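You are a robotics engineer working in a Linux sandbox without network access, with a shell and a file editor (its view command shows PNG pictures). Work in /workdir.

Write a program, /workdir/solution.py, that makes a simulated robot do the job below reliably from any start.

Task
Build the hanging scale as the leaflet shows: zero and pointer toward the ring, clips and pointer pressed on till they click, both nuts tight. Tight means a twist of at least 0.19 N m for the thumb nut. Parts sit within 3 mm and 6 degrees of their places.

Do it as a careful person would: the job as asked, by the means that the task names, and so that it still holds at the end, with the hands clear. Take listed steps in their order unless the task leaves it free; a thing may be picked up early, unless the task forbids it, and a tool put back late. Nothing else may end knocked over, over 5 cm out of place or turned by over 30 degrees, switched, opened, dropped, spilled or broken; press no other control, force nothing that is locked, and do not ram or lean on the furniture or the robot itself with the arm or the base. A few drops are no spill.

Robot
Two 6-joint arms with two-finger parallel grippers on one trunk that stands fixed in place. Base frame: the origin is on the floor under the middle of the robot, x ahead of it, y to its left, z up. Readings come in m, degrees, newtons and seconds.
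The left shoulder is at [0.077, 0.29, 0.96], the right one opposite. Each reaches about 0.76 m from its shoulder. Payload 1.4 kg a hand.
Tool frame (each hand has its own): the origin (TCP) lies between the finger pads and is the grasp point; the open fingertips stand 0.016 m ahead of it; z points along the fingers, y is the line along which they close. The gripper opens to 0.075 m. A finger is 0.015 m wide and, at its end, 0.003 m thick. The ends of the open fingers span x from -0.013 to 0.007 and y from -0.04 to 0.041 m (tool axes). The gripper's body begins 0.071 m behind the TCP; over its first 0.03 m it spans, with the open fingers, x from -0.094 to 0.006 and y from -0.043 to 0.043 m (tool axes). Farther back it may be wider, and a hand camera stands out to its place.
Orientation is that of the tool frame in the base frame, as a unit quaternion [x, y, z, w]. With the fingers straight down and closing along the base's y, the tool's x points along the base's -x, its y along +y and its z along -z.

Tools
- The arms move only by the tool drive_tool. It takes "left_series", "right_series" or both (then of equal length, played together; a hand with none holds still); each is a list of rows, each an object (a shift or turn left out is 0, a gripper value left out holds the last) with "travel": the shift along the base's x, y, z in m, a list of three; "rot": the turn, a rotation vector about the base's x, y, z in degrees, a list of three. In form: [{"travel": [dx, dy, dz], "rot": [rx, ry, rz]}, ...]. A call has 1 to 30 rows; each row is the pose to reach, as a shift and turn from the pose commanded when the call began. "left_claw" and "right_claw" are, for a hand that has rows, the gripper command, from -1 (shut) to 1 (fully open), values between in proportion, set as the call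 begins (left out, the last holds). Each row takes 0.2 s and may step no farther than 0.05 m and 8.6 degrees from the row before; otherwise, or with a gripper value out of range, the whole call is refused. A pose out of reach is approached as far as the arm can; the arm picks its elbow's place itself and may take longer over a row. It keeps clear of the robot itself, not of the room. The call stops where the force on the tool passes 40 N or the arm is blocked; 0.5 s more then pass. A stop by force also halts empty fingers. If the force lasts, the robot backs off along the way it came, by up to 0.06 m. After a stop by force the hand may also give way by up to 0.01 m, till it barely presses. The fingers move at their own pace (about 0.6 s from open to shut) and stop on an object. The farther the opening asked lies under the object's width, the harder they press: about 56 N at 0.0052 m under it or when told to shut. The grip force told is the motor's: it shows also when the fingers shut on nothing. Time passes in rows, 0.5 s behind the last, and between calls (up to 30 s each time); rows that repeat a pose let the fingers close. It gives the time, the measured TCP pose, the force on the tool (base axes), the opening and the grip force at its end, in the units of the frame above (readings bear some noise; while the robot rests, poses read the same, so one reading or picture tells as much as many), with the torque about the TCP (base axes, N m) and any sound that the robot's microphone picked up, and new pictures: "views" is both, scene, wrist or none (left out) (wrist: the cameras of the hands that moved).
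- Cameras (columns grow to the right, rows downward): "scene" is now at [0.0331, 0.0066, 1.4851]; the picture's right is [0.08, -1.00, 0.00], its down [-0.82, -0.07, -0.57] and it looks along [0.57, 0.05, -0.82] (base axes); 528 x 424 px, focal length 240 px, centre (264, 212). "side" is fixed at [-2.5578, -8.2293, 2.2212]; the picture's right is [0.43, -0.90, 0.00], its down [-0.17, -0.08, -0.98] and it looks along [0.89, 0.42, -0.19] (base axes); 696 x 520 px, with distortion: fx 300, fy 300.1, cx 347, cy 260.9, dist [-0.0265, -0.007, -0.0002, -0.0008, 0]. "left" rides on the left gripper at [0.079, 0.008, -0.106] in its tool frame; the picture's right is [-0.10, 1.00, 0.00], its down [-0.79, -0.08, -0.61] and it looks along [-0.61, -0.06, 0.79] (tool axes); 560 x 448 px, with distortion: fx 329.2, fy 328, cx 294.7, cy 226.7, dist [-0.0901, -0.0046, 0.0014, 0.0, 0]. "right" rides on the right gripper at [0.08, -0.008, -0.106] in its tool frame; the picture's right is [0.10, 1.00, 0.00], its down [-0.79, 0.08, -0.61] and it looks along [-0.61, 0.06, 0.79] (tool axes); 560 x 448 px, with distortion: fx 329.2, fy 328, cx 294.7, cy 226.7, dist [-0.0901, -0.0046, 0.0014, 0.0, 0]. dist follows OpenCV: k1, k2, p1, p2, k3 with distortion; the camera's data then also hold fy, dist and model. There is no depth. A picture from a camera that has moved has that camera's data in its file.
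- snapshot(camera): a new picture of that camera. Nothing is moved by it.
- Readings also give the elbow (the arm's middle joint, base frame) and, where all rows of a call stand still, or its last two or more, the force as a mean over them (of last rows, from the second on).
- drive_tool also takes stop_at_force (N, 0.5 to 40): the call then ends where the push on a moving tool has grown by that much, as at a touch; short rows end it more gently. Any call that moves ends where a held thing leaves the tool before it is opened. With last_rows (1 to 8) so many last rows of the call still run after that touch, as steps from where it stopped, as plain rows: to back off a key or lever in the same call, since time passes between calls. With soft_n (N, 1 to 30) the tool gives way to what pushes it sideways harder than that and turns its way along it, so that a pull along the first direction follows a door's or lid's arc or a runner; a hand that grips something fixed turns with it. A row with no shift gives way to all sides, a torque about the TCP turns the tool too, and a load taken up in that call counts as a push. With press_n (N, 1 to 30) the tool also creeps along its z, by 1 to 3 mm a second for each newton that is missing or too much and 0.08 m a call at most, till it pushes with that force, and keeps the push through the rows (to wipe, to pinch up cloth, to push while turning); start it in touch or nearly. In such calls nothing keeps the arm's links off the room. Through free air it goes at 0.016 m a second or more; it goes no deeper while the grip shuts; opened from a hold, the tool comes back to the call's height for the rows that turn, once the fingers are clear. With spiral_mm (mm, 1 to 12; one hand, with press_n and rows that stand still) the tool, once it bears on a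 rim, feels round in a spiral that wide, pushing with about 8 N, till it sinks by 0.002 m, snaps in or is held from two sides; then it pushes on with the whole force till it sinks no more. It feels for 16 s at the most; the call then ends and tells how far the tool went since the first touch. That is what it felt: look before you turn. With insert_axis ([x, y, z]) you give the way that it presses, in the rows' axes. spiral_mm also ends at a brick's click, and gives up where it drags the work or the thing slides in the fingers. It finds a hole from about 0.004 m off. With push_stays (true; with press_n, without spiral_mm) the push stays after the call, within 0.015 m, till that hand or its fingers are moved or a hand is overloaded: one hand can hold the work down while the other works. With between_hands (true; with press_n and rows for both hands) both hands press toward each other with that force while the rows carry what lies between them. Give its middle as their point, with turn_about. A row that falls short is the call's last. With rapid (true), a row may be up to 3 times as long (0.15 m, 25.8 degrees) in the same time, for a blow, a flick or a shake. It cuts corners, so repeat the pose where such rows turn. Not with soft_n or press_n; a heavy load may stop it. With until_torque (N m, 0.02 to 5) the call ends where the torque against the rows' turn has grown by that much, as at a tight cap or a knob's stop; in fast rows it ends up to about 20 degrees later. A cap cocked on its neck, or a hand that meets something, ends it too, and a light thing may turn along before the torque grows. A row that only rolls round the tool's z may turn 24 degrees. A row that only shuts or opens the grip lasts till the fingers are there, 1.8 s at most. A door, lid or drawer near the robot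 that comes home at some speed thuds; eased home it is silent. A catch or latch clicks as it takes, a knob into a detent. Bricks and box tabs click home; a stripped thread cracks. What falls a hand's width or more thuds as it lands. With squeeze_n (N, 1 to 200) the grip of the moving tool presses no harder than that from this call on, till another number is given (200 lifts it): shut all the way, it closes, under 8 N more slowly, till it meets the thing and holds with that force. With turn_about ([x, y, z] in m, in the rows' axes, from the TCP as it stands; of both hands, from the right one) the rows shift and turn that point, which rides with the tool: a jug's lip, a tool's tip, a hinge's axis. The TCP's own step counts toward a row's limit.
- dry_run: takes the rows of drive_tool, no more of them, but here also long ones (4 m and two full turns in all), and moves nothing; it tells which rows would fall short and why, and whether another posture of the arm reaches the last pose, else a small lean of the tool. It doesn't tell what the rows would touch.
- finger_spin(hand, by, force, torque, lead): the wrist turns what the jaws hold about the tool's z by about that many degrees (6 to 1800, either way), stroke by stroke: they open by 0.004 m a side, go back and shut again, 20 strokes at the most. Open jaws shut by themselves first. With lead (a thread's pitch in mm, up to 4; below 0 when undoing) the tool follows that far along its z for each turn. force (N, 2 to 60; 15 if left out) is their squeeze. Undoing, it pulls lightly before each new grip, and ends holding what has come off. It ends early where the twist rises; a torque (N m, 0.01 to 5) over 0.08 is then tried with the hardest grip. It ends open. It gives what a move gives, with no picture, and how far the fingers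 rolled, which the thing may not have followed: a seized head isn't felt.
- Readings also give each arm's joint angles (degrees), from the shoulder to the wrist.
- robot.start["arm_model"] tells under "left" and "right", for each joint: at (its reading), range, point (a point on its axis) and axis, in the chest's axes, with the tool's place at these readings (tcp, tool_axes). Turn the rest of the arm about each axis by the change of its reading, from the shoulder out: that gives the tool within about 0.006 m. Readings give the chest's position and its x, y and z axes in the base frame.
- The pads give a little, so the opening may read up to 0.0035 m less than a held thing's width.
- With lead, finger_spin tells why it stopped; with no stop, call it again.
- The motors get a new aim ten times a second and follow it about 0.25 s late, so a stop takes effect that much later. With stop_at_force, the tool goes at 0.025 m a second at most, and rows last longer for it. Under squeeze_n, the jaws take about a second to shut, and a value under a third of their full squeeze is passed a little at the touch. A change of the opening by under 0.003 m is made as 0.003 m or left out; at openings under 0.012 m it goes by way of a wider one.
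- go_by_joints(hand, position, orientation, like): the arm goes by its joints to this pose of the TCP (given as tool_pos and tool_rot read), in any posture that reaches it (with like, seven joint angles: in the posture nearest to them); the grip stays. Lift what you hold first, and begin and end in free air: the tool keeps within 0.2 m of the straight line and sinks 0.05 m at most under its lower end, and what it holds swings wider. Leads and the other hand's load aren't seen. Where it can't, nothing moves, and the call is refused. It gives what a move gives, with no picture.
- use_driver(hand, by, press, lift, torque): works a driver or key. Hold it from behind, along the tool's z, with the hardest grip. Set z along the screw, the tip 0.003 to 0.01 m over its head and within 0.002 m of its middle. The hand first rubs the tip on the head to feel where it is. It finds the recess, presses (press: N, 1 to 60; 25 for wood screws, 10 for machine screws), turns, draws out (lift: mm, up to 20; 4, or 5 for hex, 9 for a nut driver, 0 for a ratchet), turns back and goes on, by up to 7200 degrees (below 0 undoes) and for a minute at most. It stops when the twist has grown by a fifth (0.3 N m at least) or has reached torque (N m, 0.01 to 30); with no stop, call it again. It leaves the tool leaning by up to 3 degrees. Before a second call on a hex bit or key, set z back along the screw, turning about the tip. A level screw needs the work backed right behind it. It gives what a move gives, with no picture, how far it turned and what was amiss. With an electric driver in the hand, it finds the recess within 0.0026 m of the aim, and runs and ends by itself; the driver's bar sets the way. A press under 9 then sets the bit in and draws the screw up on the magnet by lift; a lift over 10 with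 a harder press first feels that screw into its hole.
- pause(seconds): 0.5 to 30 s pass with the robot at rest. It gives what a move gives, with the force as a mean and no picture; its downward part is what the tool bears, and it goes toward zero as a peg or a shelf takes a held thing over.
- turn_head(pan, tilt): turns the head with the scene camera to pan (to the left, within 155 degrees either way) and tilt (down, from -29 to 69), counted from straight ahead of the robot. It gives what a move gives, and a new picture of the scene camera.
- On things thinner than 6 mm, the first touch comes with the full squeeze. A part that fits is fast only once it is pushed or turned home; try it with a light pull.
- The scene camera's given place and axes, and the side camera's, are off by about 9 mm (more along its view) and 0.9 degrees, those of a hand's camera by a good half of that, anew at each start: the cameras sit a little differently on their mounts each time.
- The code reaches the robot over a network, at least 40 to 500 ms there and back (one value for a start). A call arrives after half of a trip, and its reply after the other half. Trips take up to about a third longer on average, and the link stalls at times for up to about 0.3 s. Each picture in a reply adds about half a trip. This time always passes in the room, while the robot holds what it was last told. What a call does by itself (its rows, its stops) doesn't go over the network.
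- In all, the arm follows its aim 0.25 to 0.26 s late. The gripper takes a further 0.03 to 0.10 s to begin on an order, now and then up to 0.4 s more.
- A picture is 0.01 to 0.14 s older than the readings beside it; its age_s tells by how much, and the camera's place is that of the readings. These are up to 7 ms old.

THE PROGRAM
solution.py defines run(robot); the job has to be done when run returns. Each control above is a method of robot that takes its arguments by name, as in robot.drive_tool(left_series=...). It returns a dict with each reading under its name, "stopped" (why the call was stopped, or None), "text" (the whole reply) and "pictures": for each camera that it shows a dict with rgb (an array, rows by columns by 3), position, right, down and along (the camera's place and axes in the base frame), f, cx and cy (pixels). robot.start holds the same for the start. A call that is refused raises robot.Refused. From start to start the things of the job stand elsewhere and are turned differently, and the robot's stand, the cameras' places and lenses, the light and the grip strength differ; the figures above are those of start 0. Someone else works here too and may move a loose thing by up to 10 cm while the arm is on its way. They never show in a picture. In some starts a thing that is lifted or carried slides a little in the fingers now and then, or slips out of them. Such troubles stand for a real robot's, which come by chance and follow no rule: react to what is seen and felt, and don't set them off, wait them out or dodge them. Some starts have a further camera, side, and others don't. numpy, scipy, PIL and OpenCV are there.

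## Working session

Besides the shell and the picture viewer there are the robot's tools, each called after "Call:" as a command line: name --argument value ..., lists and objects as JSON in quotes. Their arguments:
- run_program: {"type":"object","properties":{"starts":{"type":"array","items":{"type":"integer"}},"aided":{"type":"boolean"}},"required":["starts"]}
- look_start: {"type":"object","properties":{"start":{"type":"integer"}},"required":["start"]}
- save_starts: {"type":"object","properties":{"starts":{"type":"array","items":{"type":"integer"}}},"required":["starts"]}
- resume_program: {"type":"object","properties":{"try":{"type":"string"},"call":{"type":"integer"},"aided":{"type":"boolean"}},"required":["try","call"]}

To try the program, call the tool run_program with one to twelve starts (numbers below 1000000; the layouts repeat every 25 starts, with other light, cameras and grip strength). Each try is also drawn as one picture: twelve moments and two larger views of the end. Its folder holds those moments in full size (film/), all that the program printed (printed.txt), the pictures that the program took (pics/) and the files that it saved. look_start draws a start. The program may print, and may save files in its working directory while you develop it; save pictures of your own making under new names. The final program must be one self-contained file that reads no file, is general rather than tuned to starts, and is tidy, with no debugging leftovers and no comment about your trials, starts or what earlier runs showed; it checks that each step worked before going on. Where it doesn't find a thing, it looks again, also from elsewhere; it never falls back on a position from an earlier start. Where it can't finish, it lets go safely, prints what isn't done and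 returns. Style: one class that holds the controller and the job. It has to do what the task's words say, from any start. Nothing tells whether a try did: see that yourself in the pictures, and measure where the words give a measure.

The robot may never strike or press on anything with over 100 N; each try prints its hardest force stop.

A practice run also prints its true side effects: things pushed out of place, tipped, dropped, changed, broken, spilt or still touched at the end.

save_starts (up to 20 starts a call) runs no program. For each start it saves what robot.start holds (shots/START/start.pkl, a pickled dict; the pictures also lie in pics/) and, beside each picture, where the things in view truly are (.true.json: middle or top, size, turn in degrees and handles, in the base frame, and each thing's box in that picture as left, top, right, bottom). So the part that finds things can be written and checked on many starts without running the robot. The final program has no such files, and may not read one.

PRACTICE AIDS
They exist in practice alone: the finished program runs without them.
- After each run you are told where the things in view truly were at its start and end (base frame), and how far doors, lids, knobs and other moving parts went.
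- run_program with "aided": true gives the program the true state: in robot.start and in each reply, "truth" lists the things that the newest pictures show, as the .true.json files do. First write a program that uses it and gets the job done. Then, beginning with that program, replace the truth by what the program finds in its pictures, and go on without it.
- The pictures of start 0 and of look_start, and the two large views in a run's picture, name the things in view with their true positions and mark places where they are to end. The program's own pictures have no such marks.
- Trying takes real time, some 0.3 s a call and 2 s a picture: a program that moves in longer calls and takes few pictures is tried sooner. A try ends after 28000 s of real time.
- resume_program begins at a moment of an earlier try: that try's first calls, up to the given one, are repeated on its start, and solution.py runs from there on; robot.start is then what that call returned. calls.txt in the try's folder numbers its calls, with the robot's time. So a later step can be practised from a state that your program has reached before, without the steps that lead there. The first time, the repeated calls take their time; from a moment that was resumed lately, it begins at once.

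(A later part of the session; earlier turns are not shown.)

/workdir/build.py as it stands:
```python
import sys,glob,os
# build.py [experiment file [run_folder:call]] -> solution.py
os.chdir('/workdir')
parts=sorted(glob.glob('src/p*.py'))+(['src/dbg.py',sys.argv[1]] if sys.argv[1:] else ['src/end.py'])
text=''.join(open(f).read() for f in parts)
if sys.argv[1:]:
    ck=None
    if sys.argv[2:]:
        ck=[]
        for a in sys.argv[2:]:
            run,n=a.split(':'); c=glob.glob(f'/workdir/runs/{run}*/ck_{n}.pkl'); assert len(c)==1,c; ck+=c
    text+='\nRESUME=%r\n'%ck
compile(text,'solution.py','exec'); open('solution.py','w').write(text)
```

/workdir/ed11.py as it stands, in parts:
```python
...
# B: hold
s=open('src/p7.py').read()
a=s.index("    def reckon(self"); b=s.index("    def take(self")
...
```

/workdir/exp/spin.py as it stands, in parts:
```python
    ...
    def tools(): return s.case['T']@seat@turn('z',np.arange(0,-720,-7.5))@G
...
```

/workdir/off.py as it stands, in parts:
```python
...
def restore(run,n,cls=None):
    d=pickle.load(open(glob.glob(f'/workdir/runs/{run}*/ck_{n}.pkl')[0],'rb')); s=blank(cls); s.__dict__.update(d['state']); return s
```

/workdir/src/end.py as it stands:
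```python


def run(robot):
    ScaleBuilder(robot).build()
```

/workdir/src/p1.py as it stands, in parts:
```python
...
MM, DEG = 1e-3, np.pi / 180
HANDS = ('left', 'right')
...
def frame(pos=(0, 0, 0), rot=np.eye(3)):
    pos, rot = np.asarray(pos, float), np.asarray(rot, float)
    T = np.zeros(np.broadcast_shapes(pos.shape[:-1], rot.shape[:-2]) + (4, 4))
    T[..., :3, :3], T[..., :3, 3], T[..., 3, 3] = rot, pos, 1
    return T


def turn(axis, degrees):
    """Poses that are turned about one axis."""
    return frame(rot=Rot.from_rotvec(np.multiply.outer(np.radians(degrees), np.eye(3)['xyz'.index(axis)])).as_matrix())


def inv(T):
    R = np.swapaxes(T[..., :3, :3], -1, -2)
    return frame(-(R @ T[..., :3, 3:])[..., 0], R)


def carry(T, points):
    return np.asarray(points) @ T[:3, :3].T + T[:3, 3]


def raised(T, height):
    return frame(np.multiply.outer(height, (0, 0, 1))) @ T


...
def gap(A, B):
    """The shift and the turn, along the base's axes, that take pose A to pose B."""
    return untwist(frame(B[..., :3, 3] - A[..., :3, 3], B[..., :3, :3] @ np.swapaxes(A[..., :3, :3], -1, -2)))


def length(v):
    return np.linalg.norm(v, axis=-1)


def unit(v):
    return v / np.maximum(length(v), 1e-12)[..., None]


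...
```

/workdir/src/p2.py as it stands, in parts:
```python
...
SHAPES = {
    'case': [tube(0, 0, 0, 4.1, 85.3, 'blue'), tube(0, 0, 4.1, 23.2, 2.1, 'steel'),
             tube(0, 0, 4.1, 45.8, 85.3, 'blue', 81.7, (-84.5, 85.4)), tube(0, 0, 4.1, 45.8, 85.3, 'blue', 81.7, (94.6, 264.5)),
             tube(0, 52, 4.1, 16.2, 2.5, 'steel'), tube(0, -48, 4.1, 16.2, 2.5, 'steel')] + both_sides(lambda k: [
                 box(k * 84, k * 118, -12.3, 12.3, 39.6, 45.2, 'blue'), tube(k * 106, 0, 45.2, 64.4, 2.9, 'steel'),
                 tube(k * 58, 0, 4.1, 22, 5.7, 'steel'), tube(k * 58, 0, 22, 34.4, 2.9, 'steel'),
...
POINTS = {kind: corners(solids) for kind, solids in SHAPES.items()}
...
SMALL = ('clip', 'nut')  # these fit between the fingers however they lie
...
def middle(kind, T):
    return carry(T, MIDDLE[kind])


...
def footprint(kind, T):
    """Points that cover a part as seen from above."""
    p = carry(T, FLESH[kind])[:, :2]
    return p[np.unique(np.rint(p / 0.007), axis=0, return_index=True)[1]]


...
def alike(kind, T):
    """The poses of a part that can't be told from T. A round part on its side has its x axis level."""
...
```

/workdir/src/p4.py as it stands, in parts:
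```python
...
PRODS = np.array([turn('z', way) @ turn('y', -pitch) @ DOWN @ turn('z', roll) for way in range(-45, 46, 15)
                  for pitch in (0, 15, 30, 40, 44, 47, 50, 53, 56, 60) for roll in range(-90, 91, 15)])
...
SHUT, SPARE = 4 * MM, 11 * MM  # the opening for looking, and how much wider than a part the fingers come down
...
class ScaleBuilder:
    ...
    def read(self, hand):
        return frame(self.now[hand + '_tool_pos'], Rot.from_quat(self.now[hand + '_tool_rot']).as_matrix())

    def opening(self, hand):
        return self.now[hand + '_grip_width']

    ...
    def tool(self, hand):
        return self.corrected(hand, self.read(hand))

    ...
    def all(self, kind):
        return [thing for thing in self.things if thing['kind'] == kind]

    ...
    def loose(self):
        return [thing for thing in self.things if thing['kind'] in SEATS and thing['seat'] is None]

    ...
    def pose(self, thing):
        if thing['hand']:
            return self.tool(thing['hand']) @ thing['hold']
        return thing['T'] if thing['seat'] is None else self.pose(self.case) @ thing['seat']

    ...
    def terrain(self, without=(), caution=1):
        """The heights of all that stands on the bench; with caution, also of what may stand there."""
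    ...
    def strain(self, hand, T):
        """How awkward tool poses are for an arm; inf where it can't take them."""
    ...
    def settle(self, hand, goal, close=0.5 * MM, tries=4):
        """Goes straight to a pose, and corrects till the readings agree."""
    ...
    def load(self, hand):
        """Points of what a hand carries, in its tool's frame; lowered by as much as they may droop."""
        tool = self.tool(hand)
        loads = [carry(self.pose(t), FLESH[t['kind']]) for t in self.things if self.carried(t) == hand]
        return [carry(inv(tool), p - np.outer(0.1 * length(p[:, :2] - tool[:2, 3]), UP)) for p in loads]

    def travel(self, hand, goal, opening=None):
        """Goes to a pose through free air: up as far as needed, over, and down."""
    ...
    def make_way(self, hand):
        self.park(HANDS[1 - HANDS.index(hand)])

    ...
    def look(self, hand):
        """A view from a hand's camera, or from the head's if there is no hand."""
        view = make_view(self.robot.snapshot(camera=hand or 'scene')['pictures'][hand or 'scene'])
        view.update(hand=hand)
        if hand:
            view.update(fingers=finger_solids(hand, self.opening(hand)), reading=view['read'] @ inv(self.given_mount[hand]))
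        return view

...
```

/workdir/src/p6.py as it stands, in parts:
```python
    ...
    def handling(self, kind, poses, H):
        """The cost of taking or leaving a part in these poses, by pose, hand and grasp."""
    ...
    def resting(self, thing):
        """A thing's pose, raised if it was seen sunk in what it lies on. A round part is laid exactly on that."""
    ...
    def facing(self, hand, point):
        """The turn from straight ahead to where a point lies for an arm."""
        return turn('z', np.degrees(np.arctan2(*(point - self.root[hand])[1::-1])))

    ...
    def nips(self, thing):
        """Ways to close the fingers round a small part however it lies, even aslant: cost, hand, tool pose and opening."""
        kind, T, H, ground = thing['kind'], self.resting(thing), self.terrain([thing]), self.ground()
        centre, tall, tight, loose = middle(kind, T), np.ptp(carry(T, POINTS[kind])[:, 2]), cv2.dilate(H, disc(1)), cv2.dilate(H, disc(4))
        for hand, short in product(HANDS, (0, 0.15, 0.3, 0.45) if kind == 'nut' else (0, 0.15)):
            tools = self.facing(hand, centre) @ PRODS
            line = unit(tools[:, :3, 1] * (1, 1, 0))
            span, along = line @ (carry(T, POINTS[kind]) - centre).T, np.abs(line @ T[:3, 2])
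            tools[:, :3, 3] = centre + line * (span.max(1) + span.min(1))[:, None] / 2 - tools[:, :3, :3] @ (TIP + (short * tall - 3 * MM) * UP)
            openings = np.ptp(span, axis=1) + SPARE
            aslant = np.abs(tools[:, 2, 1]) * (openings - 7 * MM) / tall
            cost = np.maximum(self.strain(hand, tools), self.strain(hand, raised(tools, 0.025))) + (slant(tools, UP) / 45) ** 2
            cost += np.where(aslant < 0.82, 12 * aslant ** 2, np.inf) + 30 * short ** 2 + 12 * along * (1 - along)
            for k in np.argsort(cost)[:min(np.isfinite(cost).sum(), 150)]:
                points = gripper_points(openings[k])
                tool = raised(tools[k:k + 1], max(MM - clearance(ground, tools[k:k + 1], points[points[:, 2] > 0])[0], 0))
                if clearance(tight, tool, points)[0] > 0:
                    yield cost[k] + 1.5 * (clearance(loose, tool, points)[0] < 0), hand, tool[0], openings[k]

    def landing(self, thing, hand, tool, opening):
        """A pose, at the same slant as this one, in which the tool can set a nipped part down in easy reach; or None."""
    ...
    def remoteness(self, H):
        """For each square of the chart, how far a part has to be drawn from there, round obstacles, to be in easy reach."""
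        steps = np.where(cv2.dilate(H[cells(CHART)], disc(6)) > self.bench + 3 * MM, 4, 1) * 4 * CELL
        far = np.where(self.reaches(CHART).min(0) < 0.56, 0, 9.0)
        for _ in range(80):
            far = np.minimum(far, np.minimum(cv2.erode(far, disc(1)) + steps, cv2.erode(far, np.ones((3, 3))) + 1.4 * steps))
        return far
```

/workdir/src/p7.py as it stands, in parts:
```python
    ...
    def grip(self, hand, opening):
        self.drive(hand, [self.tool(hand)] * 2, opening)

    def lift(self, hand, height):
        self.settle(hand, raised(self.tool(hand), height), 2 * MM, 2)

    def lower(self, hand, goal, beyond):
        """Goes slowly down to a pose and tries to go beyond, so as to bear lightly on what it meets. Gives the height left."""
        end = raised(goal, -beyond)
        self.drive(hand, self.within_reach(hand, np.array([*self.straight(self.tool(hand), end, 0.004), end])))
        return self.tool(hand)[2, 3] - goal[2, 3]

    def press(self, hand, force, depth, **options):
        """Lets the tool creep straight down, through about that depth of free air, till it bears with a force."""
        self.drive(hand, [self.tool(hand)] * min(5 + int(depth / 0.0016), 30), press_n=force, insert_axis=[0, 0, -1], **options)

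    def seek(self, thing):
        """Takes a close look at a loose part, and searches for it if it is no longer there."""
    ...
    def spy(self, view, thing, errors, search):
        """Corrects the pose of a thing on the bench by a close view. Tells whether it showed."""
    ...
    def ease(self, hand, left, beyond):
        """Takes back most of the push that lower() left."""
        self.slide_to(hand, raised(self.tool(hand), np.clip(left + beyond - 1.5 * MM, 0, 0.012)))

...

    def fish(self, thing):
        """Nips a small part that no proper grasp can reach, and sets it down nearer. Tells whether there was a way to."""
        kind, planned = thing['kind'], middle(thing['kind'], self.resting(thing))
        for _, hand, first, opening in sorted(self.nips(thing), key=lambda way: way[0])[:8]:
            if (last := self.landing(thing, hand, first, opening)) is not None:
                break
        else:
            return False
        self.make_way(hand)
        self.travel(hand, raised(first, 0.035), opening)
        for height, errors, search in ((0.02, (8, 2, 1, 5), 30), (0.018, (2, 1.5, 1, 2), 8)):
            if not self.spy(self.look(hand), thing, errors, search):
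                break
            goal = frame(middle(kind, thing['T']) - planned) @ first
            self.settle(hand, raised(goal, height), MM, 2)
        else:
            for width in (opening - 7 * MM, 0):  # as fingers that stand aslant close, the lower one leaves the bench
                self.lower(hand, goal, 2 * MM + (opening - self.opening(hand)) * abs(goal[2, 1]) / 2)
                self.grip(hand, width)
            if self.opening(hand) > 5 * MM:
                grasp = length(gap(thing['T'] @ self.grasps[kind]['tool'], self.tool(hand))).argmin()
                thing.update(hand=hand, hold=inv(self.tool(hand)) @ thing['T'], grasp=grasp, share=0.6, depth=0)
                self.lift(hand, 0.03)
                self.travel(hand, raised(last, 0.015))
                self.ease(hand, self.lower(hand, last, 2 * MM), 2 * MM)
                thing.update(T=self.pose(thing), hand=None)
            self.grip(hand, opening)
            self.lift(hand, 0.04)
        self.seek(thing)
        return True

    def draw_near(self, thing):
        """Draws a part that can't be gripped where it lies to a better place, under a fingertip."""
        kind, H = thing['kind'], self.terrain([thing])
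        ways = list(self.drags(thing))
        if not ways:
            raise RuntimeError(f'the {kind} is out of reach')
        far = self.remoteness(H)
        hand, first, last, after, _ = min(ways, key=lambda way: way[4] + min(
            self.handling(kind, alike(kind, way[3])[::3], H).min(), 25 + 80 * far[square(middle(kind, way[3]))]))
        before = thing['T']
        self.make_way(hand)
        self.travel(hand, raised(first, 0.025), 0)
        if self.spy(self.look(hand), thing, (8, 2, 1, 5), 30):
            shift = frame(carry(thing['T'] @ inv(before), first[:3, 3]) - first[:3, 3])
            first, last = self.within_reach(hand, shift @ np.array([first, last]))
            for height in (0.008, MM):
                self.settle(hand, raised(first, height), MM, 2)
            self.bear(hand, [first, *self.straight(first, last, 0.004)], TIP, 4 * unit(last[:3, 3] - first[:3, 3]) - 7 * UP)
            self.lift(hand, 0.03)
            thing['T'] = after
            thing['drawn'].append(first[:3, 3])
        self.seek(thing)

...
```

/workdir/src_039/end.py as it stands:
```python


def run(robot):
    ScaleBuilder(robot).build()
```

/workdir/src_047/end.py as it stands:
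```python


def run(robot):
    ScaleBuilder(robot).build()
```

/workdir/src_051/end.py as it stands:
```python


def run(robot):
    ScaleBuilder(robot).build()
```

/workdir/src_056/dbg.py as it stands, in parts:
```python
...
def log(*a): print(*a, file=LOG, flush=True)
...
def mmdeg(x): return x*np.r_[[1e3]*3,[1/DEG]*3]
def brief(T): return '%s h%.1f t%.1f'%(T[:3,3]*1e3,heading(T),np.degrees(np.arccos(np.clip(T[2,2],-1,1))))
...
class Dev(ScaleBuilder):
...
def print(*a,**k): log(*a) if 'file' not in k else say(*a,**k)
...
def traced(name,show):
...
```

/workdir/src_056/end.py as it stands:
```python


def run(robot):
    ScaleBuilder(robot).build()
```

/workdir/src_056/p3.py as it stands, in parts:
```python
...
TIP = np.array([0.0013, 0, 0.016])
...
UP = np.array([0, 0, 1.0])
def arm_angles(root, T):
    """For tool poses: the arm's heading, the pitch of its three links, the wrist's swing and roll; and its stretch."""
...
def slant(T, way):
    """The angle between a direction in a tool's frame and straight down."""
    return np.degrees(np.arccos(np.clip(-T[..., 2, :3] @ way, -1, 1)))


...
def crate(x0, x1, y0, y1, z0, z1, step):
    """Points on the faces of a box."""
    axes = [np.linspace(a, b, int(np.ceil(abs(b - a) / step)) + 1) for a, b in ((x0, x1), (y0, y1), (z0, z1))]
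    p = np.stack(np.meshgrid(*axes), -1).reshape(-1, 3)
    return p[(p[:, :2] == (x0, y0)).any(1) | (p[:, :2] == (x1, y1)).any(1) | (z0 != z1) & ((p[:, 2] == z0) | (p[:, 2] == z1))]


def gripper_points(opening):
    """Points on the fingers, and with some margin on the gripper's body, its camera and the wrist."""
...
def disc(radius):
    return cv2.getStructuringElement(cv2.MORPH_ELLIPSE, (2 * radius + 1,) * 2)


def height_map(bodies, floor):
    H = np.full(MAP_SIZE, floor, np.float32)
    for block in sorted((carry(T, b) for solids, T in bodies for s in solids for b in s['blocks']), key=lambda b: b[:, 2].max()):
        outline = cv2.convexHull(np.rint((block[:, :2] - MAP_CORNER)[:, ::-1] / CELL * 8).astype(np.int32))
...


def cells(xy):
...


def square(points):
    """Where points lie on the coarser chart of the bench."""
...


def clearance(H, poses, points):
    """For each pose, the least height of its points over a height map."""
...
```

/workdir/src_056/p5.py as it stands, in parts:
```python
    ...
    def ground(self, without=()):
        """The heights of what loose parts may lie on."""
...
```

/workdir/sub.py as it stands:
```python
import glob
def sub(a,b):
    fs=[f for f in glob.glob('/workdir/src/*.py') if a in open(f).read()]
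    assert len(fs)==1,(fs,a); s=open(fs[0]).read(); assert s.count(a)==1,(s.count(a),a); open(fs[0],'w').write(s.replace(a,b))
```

```bash
cd /workdir && grep -E "^add nut|<route|draw_near" runs/056_start130/log.txt | sed -n '/add nut \[7/,$p' | grep -A1 -E "add nut \[7" | cut -c1-110 | head -12; cat > t22.py <<'E'
exec(open('off.py').read())
s=restore('056_start130',157); kind='nut'
th=max([t for t in s.loose() if t['kind']==kind],key=lambda t:t['T'][0,3]); H=s.terrain([th]); ground=s.ground(); tight=cv2.dilate(H,disc(1))
for yaw in (-46,134):
    T=frame((.750,.072,.7525))@turn('z',yaw-90)@turn('x',90)@frame((0,0,-.0165)); centre=middle(kind,T); tall=.025; out=[]; print(T[:3,2])
    for short in (0,.15,.3,.45,.6):
        hand='left'; tools = s.facing(hand, centre) @ PRODS
        line = unit(tools[:, :3, 1] * (1, 1, 0))
        span, along = line @ (carry(T, POINTS[kind]) - centre).T, np.abs(line @ T[:3, 2])
        tools[:, :3, 3] = centre + line * (span.max(1) + span.min(1))[:, None] / 2 - tools[:, :3, :3] @ (TIP + (short * tall - 3 * MM) * UP)
        op = np.ptp(span, axis=1) + SPARE; asl = np.abs(tools[:, 2, 1]) * (op - 7 * MM) / tall
        c = np.maximum(s.strain(hand, tools), s.strain(hand, raised(tools, 0.025)))
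        for k in np.nonzero(np.isfinite(c)&(asl<1.1))[0]:
            points=gripper_points(op[k]); tool = raised(tools[k:k + 1], max(MM - clearance(ground, tools[k:k + 1], points[points[:, 2] > 0])[0], 0))
            p=carry(tool[0],points); j=(p[:,2]-tight[cells(p[:,:2])]).argmin()
            out.append((clearance(tight,tool,points)[0],'short %.2f tilt %.0f incl %.0f asl %.2f along %.2f w %.0f'%(short,slant(tool[0],UP),np.degrees(np.arcsin(tool[0,2,1])),asl[k],along[k],op[k]*1e3),points[j]*1e3,p[j]*1e3))
    for o in sorted(out,key=lambda o:-o[0])[:7]: print('%.1f'%(o[0]*1e3),*o[1:])
E
python t22.py
cat > exp/fish.py <<'E'
def experiment(s):
    kind='clip' if max(t['T'][0,3] for t in s.all('clip'))>.7 else 'nut'
    t=max(s.all(kind),key=lambda t:t['T'][0,3]); s.verbose=True
    s.seek(t); log('fish',s.fish(t))
for n in('fish',): traced(n,lambda s,t,*a,**k:(t['kind'],))
E
python build.py exp/fish.py 056_start129:135 056_start142:135 056_start130:157
```

```text
add nut [752.7  78.1 750.2] h-119.1 t71.4 #69
<route 10.7 right 120 tilt 8 from [ 451.  -314.6  740.3] h-87.7 t1.0 to [ 428.5 -487.2  740.1] h-60.0 t0.0 cpu
--
add nut [749.5  69.8 752.2] h-135.3 t90.3 #943
<route inf left 0 tilt 90 from [761.1  58.1 752.5] h-135.3 t90.0 to None cpu 0.0
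--
add nut [751.6  72.8 751.9] h-135.0 t90.3 #959
add nut [751.2  72.5 752. ] h-135.3 t90.3 #961
<route inf left 0 tilt 90 from [762.8  60.7 752.5] h-135.3 t90.0 to None cpu 0.0
--
add nut [770.8  81.8 750.7] h-158.3 t71.2 #1005
add nut [773.4  81.1 751.3] h-158.3 t71.7 #1007
[-0.7  0.7  0. ]
-2.7 short 0.30 tilt 56 incl -36 asl 0.95 along 0.84 w 48 [  6.7  34.5 -18. ] [710.5 108.  755.5]
-2.7 short 0.45 tilt 56 incl -36 asl 0.95 along 0.84 w 48 [  6.7  34.5 -18. ] [707.5 108.9 755.5]
-6.8 short 0.60 tilt 60 incl 0 asl 0.00 along 0.23 w 38 [  6.7 -32.4 -25. ] [692.9  73.1 774.3]
-7.2 short 0.45 tilt 60 incl 26 asl 0.54 along 0.31 w 38 [-20.6 -48.  -69.3] [652.   97.2 794.9]
-8.0 short 0.60 tilt 60 incl 13 asl 0.27 along 0.10 w 37 [ -0.2 -32.  -25. ] [692.3  73.1 773.1]
-8.7 short 0.45 tilt 60 incl 0 asl 0.00 along 0.23 w 38 [  6.7 -32.4 -25. ] [695.6  71.3 772.4]
-8.8 short 0.60 tilt 56 incl -24 asl 0.68 along 0.88 w 48 [ 88.9  23.  -95.9] [597.   57.2 749.4]
[ 0.7 -0.7  0. ]
-8.4 short 0.60 tilt 60 incl 38 asl 0.86 along 0.47 w 42 [-35.9 -50.  -69.3] [647.5  97.2 793.7]
-8.6 short 0.30 tilt 60 incl 38 asl 0.86 along 0.47 w 42 [-24.7 -31.7 -18. ] [698.9  71.5 772.5]
-8.8 short 0.60 tilt 56 incl -24 asl 0.68 along 0.88 w 48 [ 88.9  23.  -95.9] [597.9  53.9 749.4]
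-9.3 short 0.15 tilt 60 incl -38 asl 0.99 along 0.82 w 48 [ 88.9  23.  -95.9] [606.3  68.3 748.8]
-9.3 short 0.00 tilt 60 incl -38 asl 0.99 along 0.82 w 48 [ 88.9  23.  -95.9] [609.3  67.3 748.8]
-9.3 short 0.30 tilt 60 incl -38 asl 0.99 along 0.82 w 48 [ 88.9  23.  -95.9] [603.2  69.3 748.8]
-10.3 short 0.60 tilt 60 incl 0 asl 0.00 along 0.23 w 38 [  6.7 -29.6 -18. ] [696.9  68.2 770.8]
```

Call:
resume_program --try "runs/056_start129" --call 135 --aided true

```text
start 129: the program ran to its end; ended at 345 s after 19 calls; force stops 0; side effects: none; picture: runs/057_start129/film.png
truly, at the start (base frame, m): ring hanger middle [0.418, -0.323, 0.748], turned -2.0 degrees; hook bar middle [0.71, -0.263, 0.748], turned -9.0 degrees; coil spring middle [0.404, -0.101, 0.746], turned -51.0 degrees; coil spring middle [0.429, -0.173, 0.746], turned -83.0 degrees; brass pinion middle [0.47, 0.195, 0.778], turned -90.0 degrees; bearing bridge middle [0.451, 0.287, 0.759], turned -91.0 degrees; scale dial middle [0.656, -0.489, 0.745], turned -146.0 degrees; glazed cover middle [0.739, 0.328, 0.755], turned 81.0 degrees; scale pointer middle [0.434, -0.474, 0.746], turned -3.0 degrees; push clip middle [0.456, 0.018, 0.746], turned -31.0 degrees; thumb nut middle [0.408, 0.066, 0.753], turned -104.0 degrees; thumb nut middle [0.411, 0.006, 0.753], turned -111.0 degrees; scale case middle [0.575, 0.0, 0.791], turned -90.0 degrees
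truly, at the end (base frame, m): ring hanger middle [0.522, -0.49, 0.748], turned -91.0 degrees; hook bar middle [0.71, -0.263, 0.748], turned -9.0 degrees; coil spring middle [0.404, -0.101, 0.746], turned -51.0 degrees; coil spring middle [0.429, -0.173, 0.746], turned -83.0 degrees; bearing bridge middle [0.451, 0.287, 0.759], turned -91.0 degrees; scale dial middle [0.656, -0.489, 0.745], turned -146.0 degrees; glazed cover middle [0.739, 0.328, 0.755], turned 81.0 degrees; scale pointer middle [0.434, -0.474, 0.746], turned -3.0 degrees; thumb nut middle [0.408, 0.066, 0.753], turned -104.0 degrees; push clip middle [0.739, 0.062, 0.746], turned 175.0 degrees; thumb nut middle [0.411, 0.006, 0.753], turned -111.0 degrees; leaflet middle [0.919, -0.118, 0.873], turned -88.0 degrees; scale case middle [0.426, -0.298, 0.773], turned -46.0 degrees
4 views, clock 345 calls 154 cpu 2 MB 154
```

```bash
cd /workdir && cut -c1-170 runs/057_start129/log.txt | grep -v "^> seek" | head -40; python - <<'E'
import pickle
S=pickle.load(open('runs/057_start129/shots.pkl','rb'))
print([(x['n'],x['hand'],x['tag']) for x in S])
E
```

```text
  call 136 drive_tool {} r [ 251.  -430.1  956.4] F [-2.5  2.6 -1.7] w 4.4 0.0 
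  call 137 drive_tool {'left_claw': -0.8933333333333333} l [690.6 102.2 802.6] F [-8.6  3.2  2.4] w 4.0 0.0 
add clip [738.7  72.6 745.7] h-0.0 t0.2 #138
> fish clip [call 138]
  call 139 drive_tool {'left_claw': -0.3014542231590239} l [730.6  78.3 794.6] F [-10.6   4.2   1.5] w 26.0 0.1 
  see #140 l clip 0.86 51 [ 6.  -4.3  3.1  0.2  0.1 -0. ]
  call 141 drive_tool {} l [728.5  76.2 783.9] F [ 4.2 -1.3  0.4] w 26.0 0.0 
  call 142 drive_tool {} l [730.3  76.2 783.2] F [-8.1  3.8  2.1] w 26.0 0.1 
  see #143 l clip 0.84 51 [ 1.4  0.4  1.3 -0.   0.   0. ]
  call 144 drive_tool {} l [727.4  77.5 776.2] F [ 9.  -2.1 -1.7] w 26.0 0.0 
  call 145 drive_tool {} l [729.5  75.7 783.2] F [12.6 -2.9 -4.2] w 26.0 0.0 
  call 146 drive_tool {} l [731.1  76.6 766.7] F [ 3.3 -0.8  0. ] w 26.0 0.0 
  lower left 3.5 Fz 0.0
  call 147 drive_tool {'left_claw': -0.4881208898256906} l [731.1  76.4 766.8] F [ 0.  -0.5 -0.4] w 18.8 0.1 
  grip w 18.8
  call 148 drive_tool {} l [729.9  76.2 763. ] F [ 4.2 -1.1 -0.3] w 18.8 0.0 
  lower left -0.3 Fz -0.3
  call 149 drive_tool {'left_claw': -1.0} l [730.2  76.2 764.1] F [-6.3  1.9  2.5] w 0.0 39.7 
  grip w 0.0
  call 150 drive_tool {'left_claw': -0.3014542231590239} l [731.1  76.6 764.5] F [-9.2  2.   2. ] w 26.0 0.1 
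  grip w 26.0
  call 151 drive_tool {} l [729.9  76.8 800.1] F [11.6 -4.5 -3.5] w 26.0 0.1 
  call 152 drive_tool {} l [729.   76.8 803.7] F [12.9 -2.9 -3. ] w 26.0 0.1 
  call 153 drive_tool {'left_claw': -0.8933333333333333} l [696.9  80.1 816.6] F [ 0.4 -0.4  2.1] w 4.0 0.1 
add clip [737.   64.3 745.7] h-0.0 t0.4 #154
fish True
[(138, 'left', 'seek'), (140, 'left', 'fish'), (143, 'left', 'fish'), (154, 'left', 'seek')]
```

```bash
cd /workdir && python ov.py 057_start129 3 450 138 140 143
```

```text
(no output)
```

View /workdir/v/a.png

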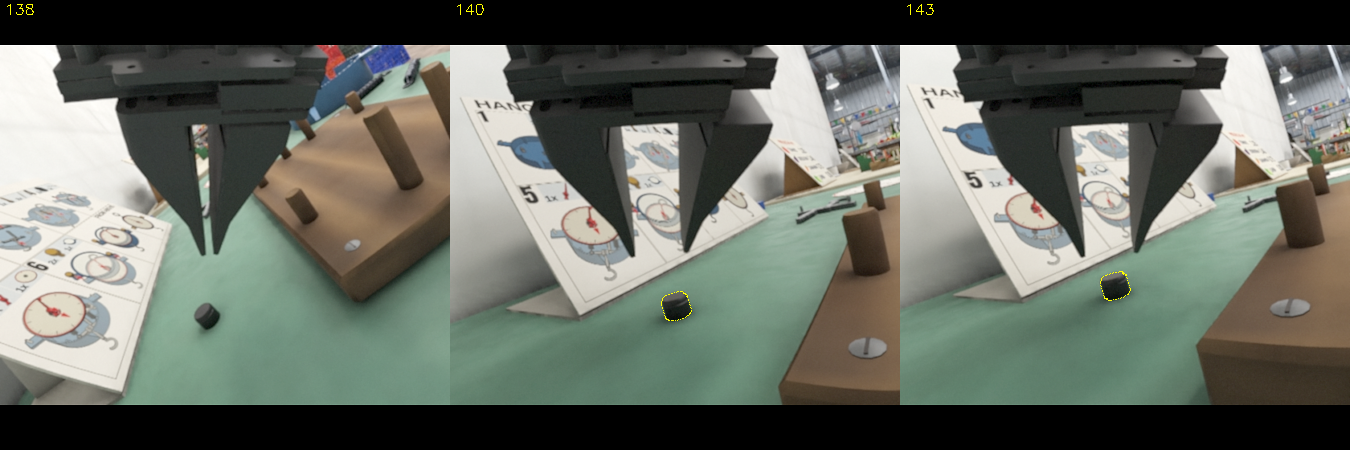

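```bash
cd /workdir && cat > exp/fish.py <<'E'
def experiment(s):
    kind='clip' if max(t['T'][0,3] for t in s.all('clip'))>.7 else 'nut'
    t=max(s.all(kind),key=lambda t:t['T'][0,3]); s.verbose=False
    s.seek(t); log('fish',s.fish(t))
for n in('fish',): traced(n,lambda s,t,*a,**k:(t['kind'],))
def _lower(s,hand,goal,beyond):
    r=ScaleBuilder.lower(s,hand,goal,beyond); s.look(hand)
    log('lower #%d'%s.robot.n,brief(goal),'stretch',1e3*arm_angles(s.root[hand],np.array([goal,s.tool(hand)]))[1],mmdeg(gap(goal,s.tool(hand))),s.now[hand+'_joint angles'],[l for l in s.now['text'].split('\n') if 'allow' in l]); return r
Dev.lower=_lower
def _grip(s,hand,w):
    ScaleBuilder.grip(s,hand,w); s.look(hand); log('grip #%d %.1f'%(s.robot.n,1e3*s.opening(hand)))
Dev.grip=_grip
E
python build.py exp/fish.py 056_start129:135 056_start142:135 056_start130:157
```

```text
(no output)
```

Call:
resume_program --try "runs/056_start129" --call 135 --aided true

```text
start 129: the program ran to its end; ended at 346 s after 23 calls; force stops 0; side effects: none; picture: runs/058_start129/film.png
truly, at the start (base frame, m): ring hanger middle [0.418, -0.323, 0.748], turned -2.0 degrees; hook bar middle [0.71, -0.263, 0.748], turned -9.0 degrees; coil spring middle [0.404, -0.101, 0.746], turned -51.0 degrees; coil spring middle [0.429, -0.173, 0.746], turned -83.0 degrees; brass pinion middle [0.47, 0.195, 0.778], turned -90.0 degrees; bearing bridge middle [0.451, 0.287, 0.759], turned -91.0 degrees; scale dial middle [0.656, -0.489, 0.745], turned -146.0 degrees; glazed cover middle [0.739, 0.328, 0.755], turned 81.0 degrees; scale pointer middle [0.434, -0.474, 0.746], turned -3.0 degrees; push clip middle [0.456, 0.018, 0.746], turned -31.0 degrees; thumb nut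 middle [0.408, 0.066, 0.753], turned -104.0 degrees; thumb nut middle [0.411, 0.006, 0.753], turned -111.0 degrees; scale case middle [0.575, 0.0, 0.791], turned -90.0 degrees
truly, at the end (base frame, m): ring hanger middle [0.522, -0.49, 0.748], turned -91.0 degrees; hook bar middle [0.71, -0.263, 0.748], turned -9.0 degrees; coil spring middle [0.404, -0.101, 0.746], turned -51.0 degrees; coil spring middle [0.429, -0.173, 0.746], turned -83.0 degrees; bearing bridge middle [0.451, 0.287, 0.759], turned -91.0 degrees; scale dial middle [0.656, -0.489, 0.745], turned -146.0 degrees; glazed cover middle [0.739, 0.328, 0.755], turned 81.0 degrees; scale pointer middle [0.434, -0.474, 0.746], turned -3.0 degrees; thumb nut middle [0.408, 0.066, 0.753], turned -104.0 degrees; push clip middle [0.738, 0.06, 0.746], turned 170.0 degrees; thumb nut middle [0.411, 0.006, 0.753], turned -111.0 degrees; leaflet middle [0.919, -0.118, 0.873], turned -88.0 degrees; scale case middle [0.426, -0.298, 0.773], turned -46.0 degrees
9 views, clock 345 calls 158 cpu 2 MB 154
```

```bash
cd /workdir && cut -c1-250 runs/058_start129/log.txt | grep -v "^> seek" | head -40; python ov.py 058_start129 4 350 147:-:90 149:-:90 151:-:90 153:-:90
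```

```text
add clip [738.5  72.1 745.7] h0.0 t0.4 #138
> fish clip [call 138]
  see #140 l clip 0.95 56 [ 6.5 -4.1  3.1  0.4  0.1 -0. ]
  see #143 l clip 0.92 56 [ 0.5 -0.3  0.3  0.  -0.   0. ]
lower #147 [736.2  73.6 762.3] h-19.0 t127.0 stretch [519.9 512.6] [-6.4  1.6  1.9 -0.  -0.2  0.2] [17.0, 85.3, 0.0, 26.4, 13.2, 75.5, -28.2] ["left joints allow a turn about the tool's z of: [90.0, -10.0]"]
grip #149 18.8
lower #151 [736.2  73.6 762.3] h-19.0 t127.0 stretch [519.9 513.1] [-6.1  1.5  1.8 -0.1 -0.2 -0.1] [16.9, 85.7, 0.0, 25.5, 13.7, 75.2, -28.4] ["left joints allow a turn about the tool's z of: [90.0, -10.0]"]
grip #153 0.0
grip #155 26.0
add clip [736.   62.  745.6] h0.0 t0.4 #158
fish True
```

View /workdir/v/a.png

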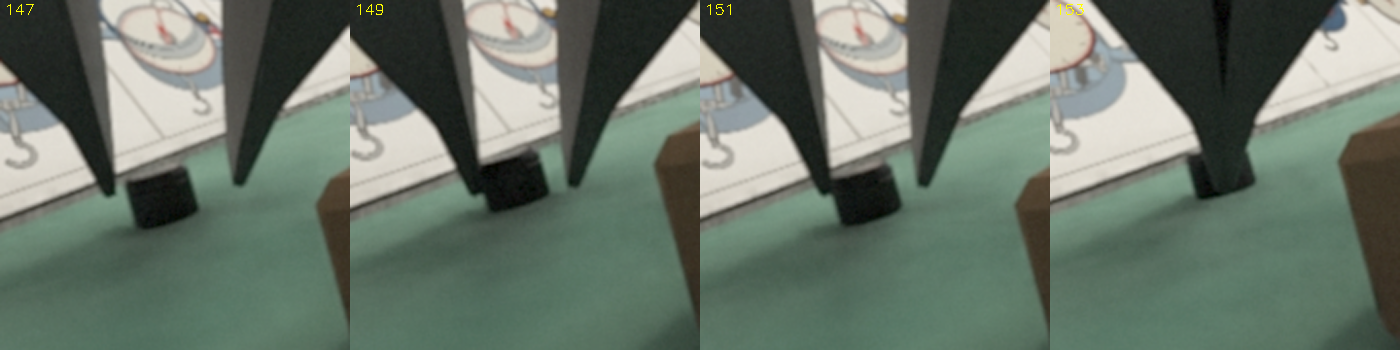

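```bash
cd /workdir && cat > e1.py <<'E'
p='src/p7.py'; t=open(p).read()
a=t.index('    def fish('); b=t.index('    def draw_near(')
t=t[:a]+'''    def fish(self, thing):
        """Nips a small part that no proper grasp can reach, and sets it down nearer. Tells whether there was a way to."""
        kind = thing['kind']
        for height, errors, search in ((0.035, (8, 2, 1, 5), 30), (0.02, (4, 2, 1, 3), 12)):
            for _, hand, first, opening in sorted(self.nips(thing), key=lambda way: way[0])[:8]:
                if (last := self.landing(thing, hand, first, opening)) is not None:
                    break
            else:
                return False
            planned = middle(kind, self.resting(thing))
            self.make_way(hand)
            self.travel(hand, raised(first, height), opening)
            if not self.spy(self.look(hand), thing, errors, search):
                break
        else:
            goal = frame(middle(kind, thing['T']) - planned) @ first
            self.settle(hand, raised(goal, 0.016), MM, 2)
            self.lower(hand, goal, 0)
            for width in (opening - 7 * MM, 0):  # as fingers that stand aslant close, the lower one leaves the bench
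                self.press(hand, 2, 0.006)
                self.grip(hand, width)
            if self.opening(hand) > 5 * MM:
                grasp = length(gap(thing['T'] @ self.grasps[kind]['tool'], self.tool(hand))).argmin()
                thing.update(hand=hand, hold=inv(self.tool(hand)) @ thing['T'], grasp=grasp, share=0.6, depth=0)
                self.lift(hand, 0.03)
                self.travel(hand, raised(last, 0.015))
                self.ease(hand, self.lower(hand, last, 2 * MM), 2 * MM)
                thing.update(T=self.pose(thing), hand=None)
            self.grip(hand, opening)
            self.lift(hand, 0.04)
        self.seek(thing)
        return True

'''+t[b:]
open(p,'w').write(t)
from sub import sub
sub("cost = np.maximum(self.strain(hand, tools), self.strain(hand, raised(tools, 0.025))) + (slant(tools, UP) / 45) ** 2","cost = 3 * np.maximum(self.strain(hand, tools), self.strain(hand, raised(tools, 0.025))) + (slant(tools, UP) / 45) ** 2")
E
python e1.py; python build.py exp/fish.py 056_start129:135 056_start142:135 056_start130:157
```

```text
(no output)
```

Call:
resume_program --try "runs/056_start129" --call 135 --aided true

```text
start 129: the program ran to its end; ended at 347 s after 23 calls; force stops 0; side effects: none; picture: runs/059_start129/film.png
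truly, at the start (base frame, m): ring hanger middle [0.418, -0.323, 0.748], turned -2.0 degrees; hook bar middle [0.71, -0.263, 0.748], turned -9.0 degrees; coil spring middle [0.404, -0.101, 0.746], turned -51.0 degrees; coil spring middle [0.429, -0.173, 0.746], turned -83.0 degrees; brass pinion middle [0.47, 0.195, 0.778], turned -90.0 degrees; bearing bridge middle [0.451, 0.287, 0.759], turned -91.0 degrees; scale dial middle [0.656, -0.489, 0.745], turned -146.0 degrees; glazed cover middle [0.739, 0.328, 0.755], turned 81.0 degrees; scale pointer middle [0.434, -0.474, 0.746], turned -3.0 degrees; push clip middle [0.456, 0.018, 0.746], turned -31.0 degrees; thumb nut middle [0.408, 0.066, 0.753], turned -104.0 degrees; thumb nut middle [0.411, 0.006, 0.753], turned -111.0 degrees; scale case middle [0.575, 0.0, 0.791], turned -90.0 degrees
truly, at the end (base frame, m): ring hanger middle [0.522, -0.49, 0.748], turned -91.0 degrees; hook bar middle [0.71, -0.263, 0.748], turned -9.0 degrees; coil spring middle [0.404, -0.101, 0.746], turned -51.0 degrees; coil spring middle [0.429, -0.173, 0.746], turned -83.0 degrees; scale dial middle [0.656, -0.489, 0.745], turned -146.0 degrees; glazed cover middle [0.739, 0.328, 0.755], turned 81.0 degrees; scale pointer middle [0.434, -0.474, 0.746], turned -3.0 degrees; thumb nut middle [0.408, 0.066, 0.753], turned -104.0 degrees; push clip middle [0.744, 0.089, 0.746], turned 141.0 degrees; thumb nut middle [0.411, 0.006, 0.753], turned -111.0 degrees; leaflet middle [0.919, -0.118, 0.873], turned -88.0 degrees; scale case middle [0.426, -0.298, 0.773], turned -46.0 degrees
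8 views, clock 347 calls 158 cpu 2 MB 152
```

```bash
cd /workdir && cut -c1-190 runs/059_start129/log.txt | grep -v "^> seek" | head -40
```

```text
add clip [738.4  72.3 745.7] h0.0 t0.4 #138
> fish clip [call 138]
  see #140 l clip 0.93 55 [ 6.7 -4.1  3.3  0.4  0.1 -0. ]
  see #142 l clip 0.83 53 [-2.1 -0.6 -2.4 -0.  -0.  -0. ]
lower #146 [734.3  72.7 762.2] h-4.1 t124.0 stretch [504.8 505.3] [ 1.4 -0.1  3.6 -0.  -0.3 -0.3] [17.7, 81.4, 0.0, 37.0, 3.4, 75.2, -42.5] ["left joints allow a turn about the tool's z of: 
  call 147 drive_tool {'press_n': 2} l [737.9  71.6 760.8] F [ 9.5 -2.2  3.4] w 26.0 0.1 
grip #149 20.0
  call 150 drive_tool {'press_n': 2} l [739.1  70.  759.3] F [-9.3  3.7  5.4] w 20.0 0.0 
grip #152 0.0
grip #154 25.6
add clip [747.7  93.  746.2] h-0.0 t0.6 #158
fish True
```

```bash
cd /workdir && python ov.py 059_start129 4 350 146:-:70 149:-:70 152:-:70 154:-:70; python tr.py 059_start129 clip 130 160 | head -1
```

```text
138 clip [456, 18, 746] -31.0 0 | 138 clip [737, 69, 746] 171.0 0 | 149 clip [739, 70, 746] 170.0 0 | 152 clip [739, 84, 746] 132.0 0 | 154 clip [744, 89, 746] 141.0 0 | 
```

View /workdir/v/a.png

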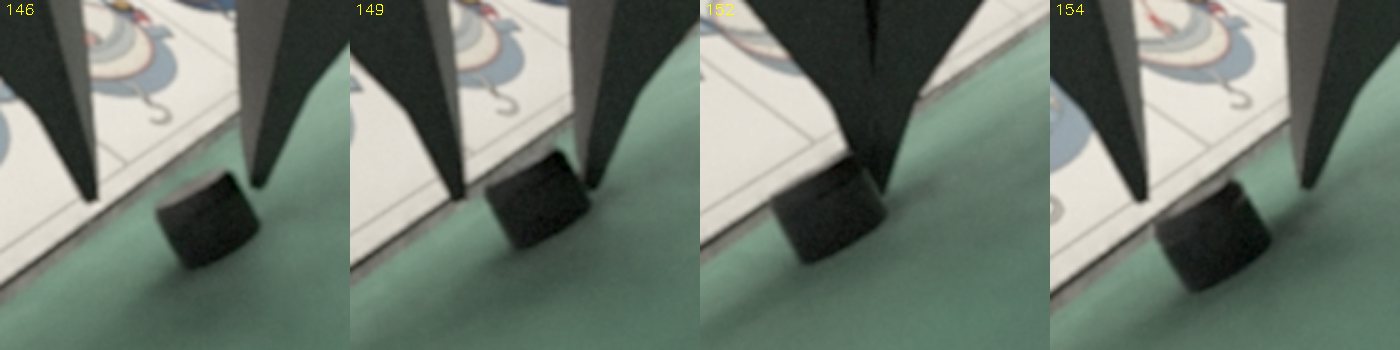

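```bash
cd /workdir && cat > e1.py <<'E'
from sub import sub
sub('''    def drags(self, thing):''','''    def rakes(self, thing):
        """Ways to pull a small part in under fingers that slant over it, as drags() gives them. One that rolls follows half the way."""
        kind, T, H, points = thing['kind'], self.resting(thing), cv2.dilate(self.terrain([thing]), disc(2)), gripper_points(0)
        own, top = height_map([(SHAPES[kind], T)], self.bench), carry(T, POINTS[kind])
        top, centre = top[top[:, 2] > top[:, 2].max() - 2.5 * MM], middle(kind, T)
        for hand, beyond in product(HANDS, (12 * MM, 8 * MM, 4 * MM)):
            tools = self.facing(hand, centre) @ PRODS
            tools = tools[(slant(tools, UP) > 45) & (np.abs(tools[:, 2, :2]).min(1) < 0.25)]
            ways = unit(tools[:, :3, 2] * (1, 1, 0))
            far = top.mean(0) + ways * ((ways @ (top - top.mean(0)).T).max(1, keepdims=True) + beyond)
            tools[:, :3, 3] = far - tools[:, :3, :3] @ (TIP - (3 * MM, 0, 0))
            tools = raised(tools, -clearance(own, tools, points))
            cost = 3 * self.strain(hand, tools) + 10 * np.abs(tools[:, 2, :2]).min(1) - beyond / (2 * MM) + 8
            for k in np.nonzero(np.isfinite(cost))[0]:
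                rolls = length(np.cross(T[:3, 2] * (1, 1, 0), ways[k])) > 0.7
                for way in (2 * beyond + 6 * MM,) if rolls else (0.02, 0.035, 0.05):
                    path, after = frame(np.outer(np.linspace(0, -way, 8), ways[k])) @ tools[k], frame(-ways[k] * way / (1 + rolls)) @ T
                    if clearance(H, path, points).min() > 0 and (H[cells(footprint(kind, after))] < own.max() - 0.01).all():
                        yield hand, path[0], path[-1], after, cost[k]

    def drags(self, thing):''')
sub("ways = list(self.drags(thing))","ways = list(self.rakes(thing) if kind in SMALL else self.drags(thing))")
E
python e1.py; cat > t23.py <<'E'
exec(open('off.py').read())
import time
for run,n,kind in (('056_start129',135,'clip'),('056_start130',157,'nut'),('056_start142',135,'nut')):
    s=restore(run,n)
    th=max([t for t in s.loose() if t['kind']==kind],key=lambda t:t['T'][0,3]); t0=time.time()
    if '130' in run: th['T']=frame((.7495,.0698,.7525))@turn('z',-135.3)@turn('x',90)@frame((0,0,-.0165))
    print(run,brief(th['T']),middle(kind,th['T'])*1e3)
    W=list(s.rakes(th)); print(len(W)); H=s.terrain([th]); far=s.remoteness(H)
    R=[(w[4]+min(s.handling(kind,alike(kind,w[3])[::3],H).min(),25+80*far[square(middle(kind,w[3]))]),w) for w in W]
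    for tot,(hand,a,b,after,c) in sorted(R,key=lambda r:r[0])[:4]:
        print(' ',hand,brief(a),'incl %.0f'%np.degrees(np.arcsin(a[2,1])),'stretch %.3f'%arm_angles(s.root[hand],a)[1],middle(kind,after)*1e3,'%.1f %.1f'%(c,tot))
    print(time.time()-t0)
E
python t23.py
```

```text
056_start129 [740.9  69.5 740.1] h0.0 t0.3 [740.9  69.6 746. ]
1
  left [740.   68.  762.6] h-79.1 t130.0 incl -48 stretch 0.508 [720.9  71.  746. ] 14.3 53.5
0.16142702102661133
056_start130 [761.1  58.1 752.5] h-135.3 t90.0 [749.5  69.8 752.5]
0
0.11920571327209473
056_start142 [664.7 343.  753.1] h-12.5 t90.3 [661.1 326.9 753. ]
442
  left [661.5 311.  777.7] h-42.3 t124.0 incl 0 stretch 0.447 [650.  337.  752.9] 2.0 28.9
  left [663.4 311.3 781.3] h-27.3 t133.0 incl 0 stretch 0.448 [647.8 333.8 752.9] 2.0 28.9
  left [663.1 309.5 775.9] h-117.3 t130.0 incl -50 stretch 0.444 [647.8 333.8 752.9] 2.0 28.9
  left [662.9 311.5 780.9] h-27.3 t130.0 incl 0 stretch 0.438 [647.8 333.8 752.9] 2.0 28.9
4.698875904083252
```

```bash
cd /workdir && cat > e1.py <<'E'
from sub import sub
sub("def gripper_points(opening):","def gripper_points(opening, margin=17):")
sub('''"""Points on the fingers, and with some margin on the gripper's body, its camera and the wrist."""''','''"""Points on the fingers, the hand's camera and the wrist, and on the gripper's body with a margin of so many mm ahead of it."""''')
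sub("crate(-97, 10, -wide, wide, -54, -100, 16)","crate(-97, 10, -wide, wide, margin - 71, -100, 16)")
sub("cv2.dilate(self.terrain([thing]), disc(2)), gripper_points(0)","cv2.dilate(self.terrain([thing]), disc(1)), gripper_points(0, 2)")
sub("points = gripper_points(openings[k])","points = gripper_points(openings[k], 6)")
E
python e1.py; python t23.py | head -12; python t21.py | head -7
```

```text
056_start129 [740.9  69.5 740.1] h0.0 t0.3 [740.9  69.6 746. ]
18
  left [742.4  67.5 759.6] h-94.1 t124.0 incl -53 stretch 0.504 [693.6  85.9 746. ] 11.6 15.4
  left [742.4  67.5 759.6] h-94.1 t124.0 incl -53 stretch 0.504 [707.8  81.  746. ] 11.6 15.8
  left [738.6  68.8 761.8] h-94.1 t124.0 incl -53 stretch 0.500 [693.6  85.9 746. ] 12.8 16.6
  left [742.9  67.3 759.8] h-94.1 t127.0 incl -50 stretch 0.511 [693.6  85.9 746. ] 13.1 16.9
0.6331119537353516
056_start130 [761.1  58.1 752.5] h-135.3 t90.0 [749.5  69.8 752.5]
0
0.12213921546936035
056_start142 [664.7 343.  753.1] h-12.5 t90.3 [661.1 326.9 753. ]
498
056_start129 [740.9  69.5 740.1] h0.0 t0.3 [740.9  69.6 746. ]
  left [732.1  74.7 761.5] h-4.1 t124.0 incl 24 stretch 0.502 [373.2 -26.9 761.5] h-34.1 t124.0 12.3 w 26
  left [730.9  75.5 761.5] h-4.1 t124.0 incl 24 stretch 0.501 [372.6 -25.6 761.5] h-34.1 t124.0 12.7 w 26
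  left [732.5  74.5 761.8] h-4.1 t127.0 incl 24 stretch 0.511 [373.4 -27.3 761.8] h-34.1 t127.0 13.6 w 26
0.24556660652160645
056_start130 [766.4  70.5 745. ] h-119.1 t71.4 [752.7  78.1 750.2]
0.13406014442443848Traceback (most recent call last):
  File "/workdir/t23.py", line 11, in <module>
    print(' ',hand,brief(a),'incl %.0f'%np.degrees(np.arcsin(a[2,1])),'stretch %.3f'%arm_angles(s.root[hand],a)[1],middle(kind,after)*1e3,'%.1f %.1f'%(c,tot))
    ~~~~~^^^^^^^^^^^^^^^^^^^^^^^^^^^^^^^^^^^^^^^^^^^^^^^^^^^^^^^^^^^^^^^^^^^^^^^^^^^^^^^^^^^^^^^^^^^^^^^^^^^^^^^^^^^^^^^^^^^^^^^^^^^^^^^^^^^^^^^^^^^^^^^^^^^^^
  File "<string>", line 2331, in print
  File "<string>", line 2263, in log
  File "<string>", line 2331, in print
BrokenPipeError: [Errno 32] Broken pipe
Exception ignored on flushing sys.stdout:
BrokenPipeError: [Errno 32] Broken pipe
Traceback (most recent call last):
  File "/workdir/t21.py", line 8, in <module>
    b=s.landing(th,hand,a,w); print(' ',hand,brief(a),'incl %.0f'%np.degrees(np.arcsin(a[2,1])),'stretch %.3f'%arm_angles(s.root[hand],a)[1],b is not None and brief(b),'%.1f w %.0f'%(c,w*1e3))
                              ~~~~~^^^^^^^^^^^^^^^^^^^^^^^^^^^^^^^^^^^^^^^^^^^^^^^^^^^^^^^^^^^^^^^^^^^^^^^^^^^^^^^^^^^^^^^^^^^^^^^^^^^^^^^^^^^^^^^^^^^^^^^^^^^^^^^^^^^^^^^^^^^^^^^^^^^^^^^^^^^^^
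  File "<string>", line 2331, in print
  File "<string>", line 2263, in log
  File "<string>", line 2331, in print
BrokenPipeError: [Errno 32] Broken pipe
Exception ignored on flushing sys.stdout:
BrokenPipeError: [Errno 32] Broken pipe
```

```bash
cd /workdir && sed -i 's/s.seek(t); log(.fish.,s.fish(t))/s.seek(t); s.draw_near(t)/' exp/fish.py && python build.py exp/fish.py 056_start129:135 056_start142:135 056_start130:157
```

```text
(no output)
```

Call:
resume_program --try "runs/056_start129" --call 135 --aided true

```text
start 129: the program ran to its end; ended at 350 s after 15 calls; force stops 0; side effects: none; picture: runs/060_start129/film.png
truly, at the start (base frame, m): ring hanger middle [0.418, -0.323, 0.748], turned -2.0 degrees; hook bar middle [0.71, -0.263, 0.748], turned -9.0 degrees; coil spring middle [0.404, -0.101, 0.746], turned -51.0 degrees; coil spring middle [0.429, -0.173, 0.746], turned -83.0 degrees; brass pinion middle [0.47, 0.195, 0.778], turned -90.0 degrees; bearing bridge middle [0.451, 0.287, 0.759], turned -91.0 degrees; scale dial middle [0.656, -0.489, 0.745], turned -146.0 degrees; glazed cover middle [0.739, 0.328, 0.755], turned 81.0 degrees; scale pointer middle [0.434, -0.474, 0.746], turned -3.0 degrees; push clip middle [0.456, 0.018, 0.746], turned -31.0 degrees; thumb nut middle [0.408, 0.066, 0.753], turned -104.0 degrees; thumb nut middle [0.411, 0.006, 0.753], turned -111.0 degrees; scale case middle [0.575, 0.0, 0.791], turned -90.0 degrees
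truly, at the end (base frame, m): ring hanger middle [0.522, -0.49, 0.748], turned -91.0 degrees; hook bar middle [0.71, -0.263, 0.748], turned -9.0 degrees; coil spring middle [0.404, -0.101, 0.746], turned -51.0 degrees; coil spring middle [0.429, -0.173, 0.746], turned -83.0 degrees; bearing bridge middle [0.451, 0.287, 0.759], turned -91.0 degrees; scale dial middle [0.656, -0.489, 0.745], turned -146.0 degrees; glazed cover middle [0.739, 0.328, 0.755], turned 81.0 degrees; scale pointer middle [0.434, -0.474, 0.746], turned -3.0 degrees; push clip middle [0.456, 0.018, 0.746], turned -31.0 degrees; thumb nut middle [0.408, 0.066, 0.753], turned -104.0 degrees; push clip middle [0.711, 0.079, 0.746], turned 171.0 degrees; thumb nut middle [0.411, 0.006, 0.753], turned -111.0 degrees; scale case middle [0.426, -0.298, 0.773], turned -46.0 degrees; leaflet middle [0.919, -0.118, 0.873], turned -88.0 degrees
3 views, clock 350 calls 150 cpu 2 MB 164
```

```bash
cd /workdir && cut -c1-190 runs/060_start129/log.txt | grep -v "^> seek" | head -40
```

```text
add clip [739.   72.8 745.7] h-0.0 t0.3 #138
> draw_near clip [call 138]
  see #141 l clip 0.92 59 [ 2.4 -0.8  0.3  0.3  0.  -0. ]
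  bear 145 [-3.8  1.3 -7. ] moved [ 2.4 -0.7  0.3 -0.6 -0.8  0.3] F [ 3.7 -1.1 -0.2] 
add clip [712.3  79.9 745.9] h-0.0 t0.2 #150
```

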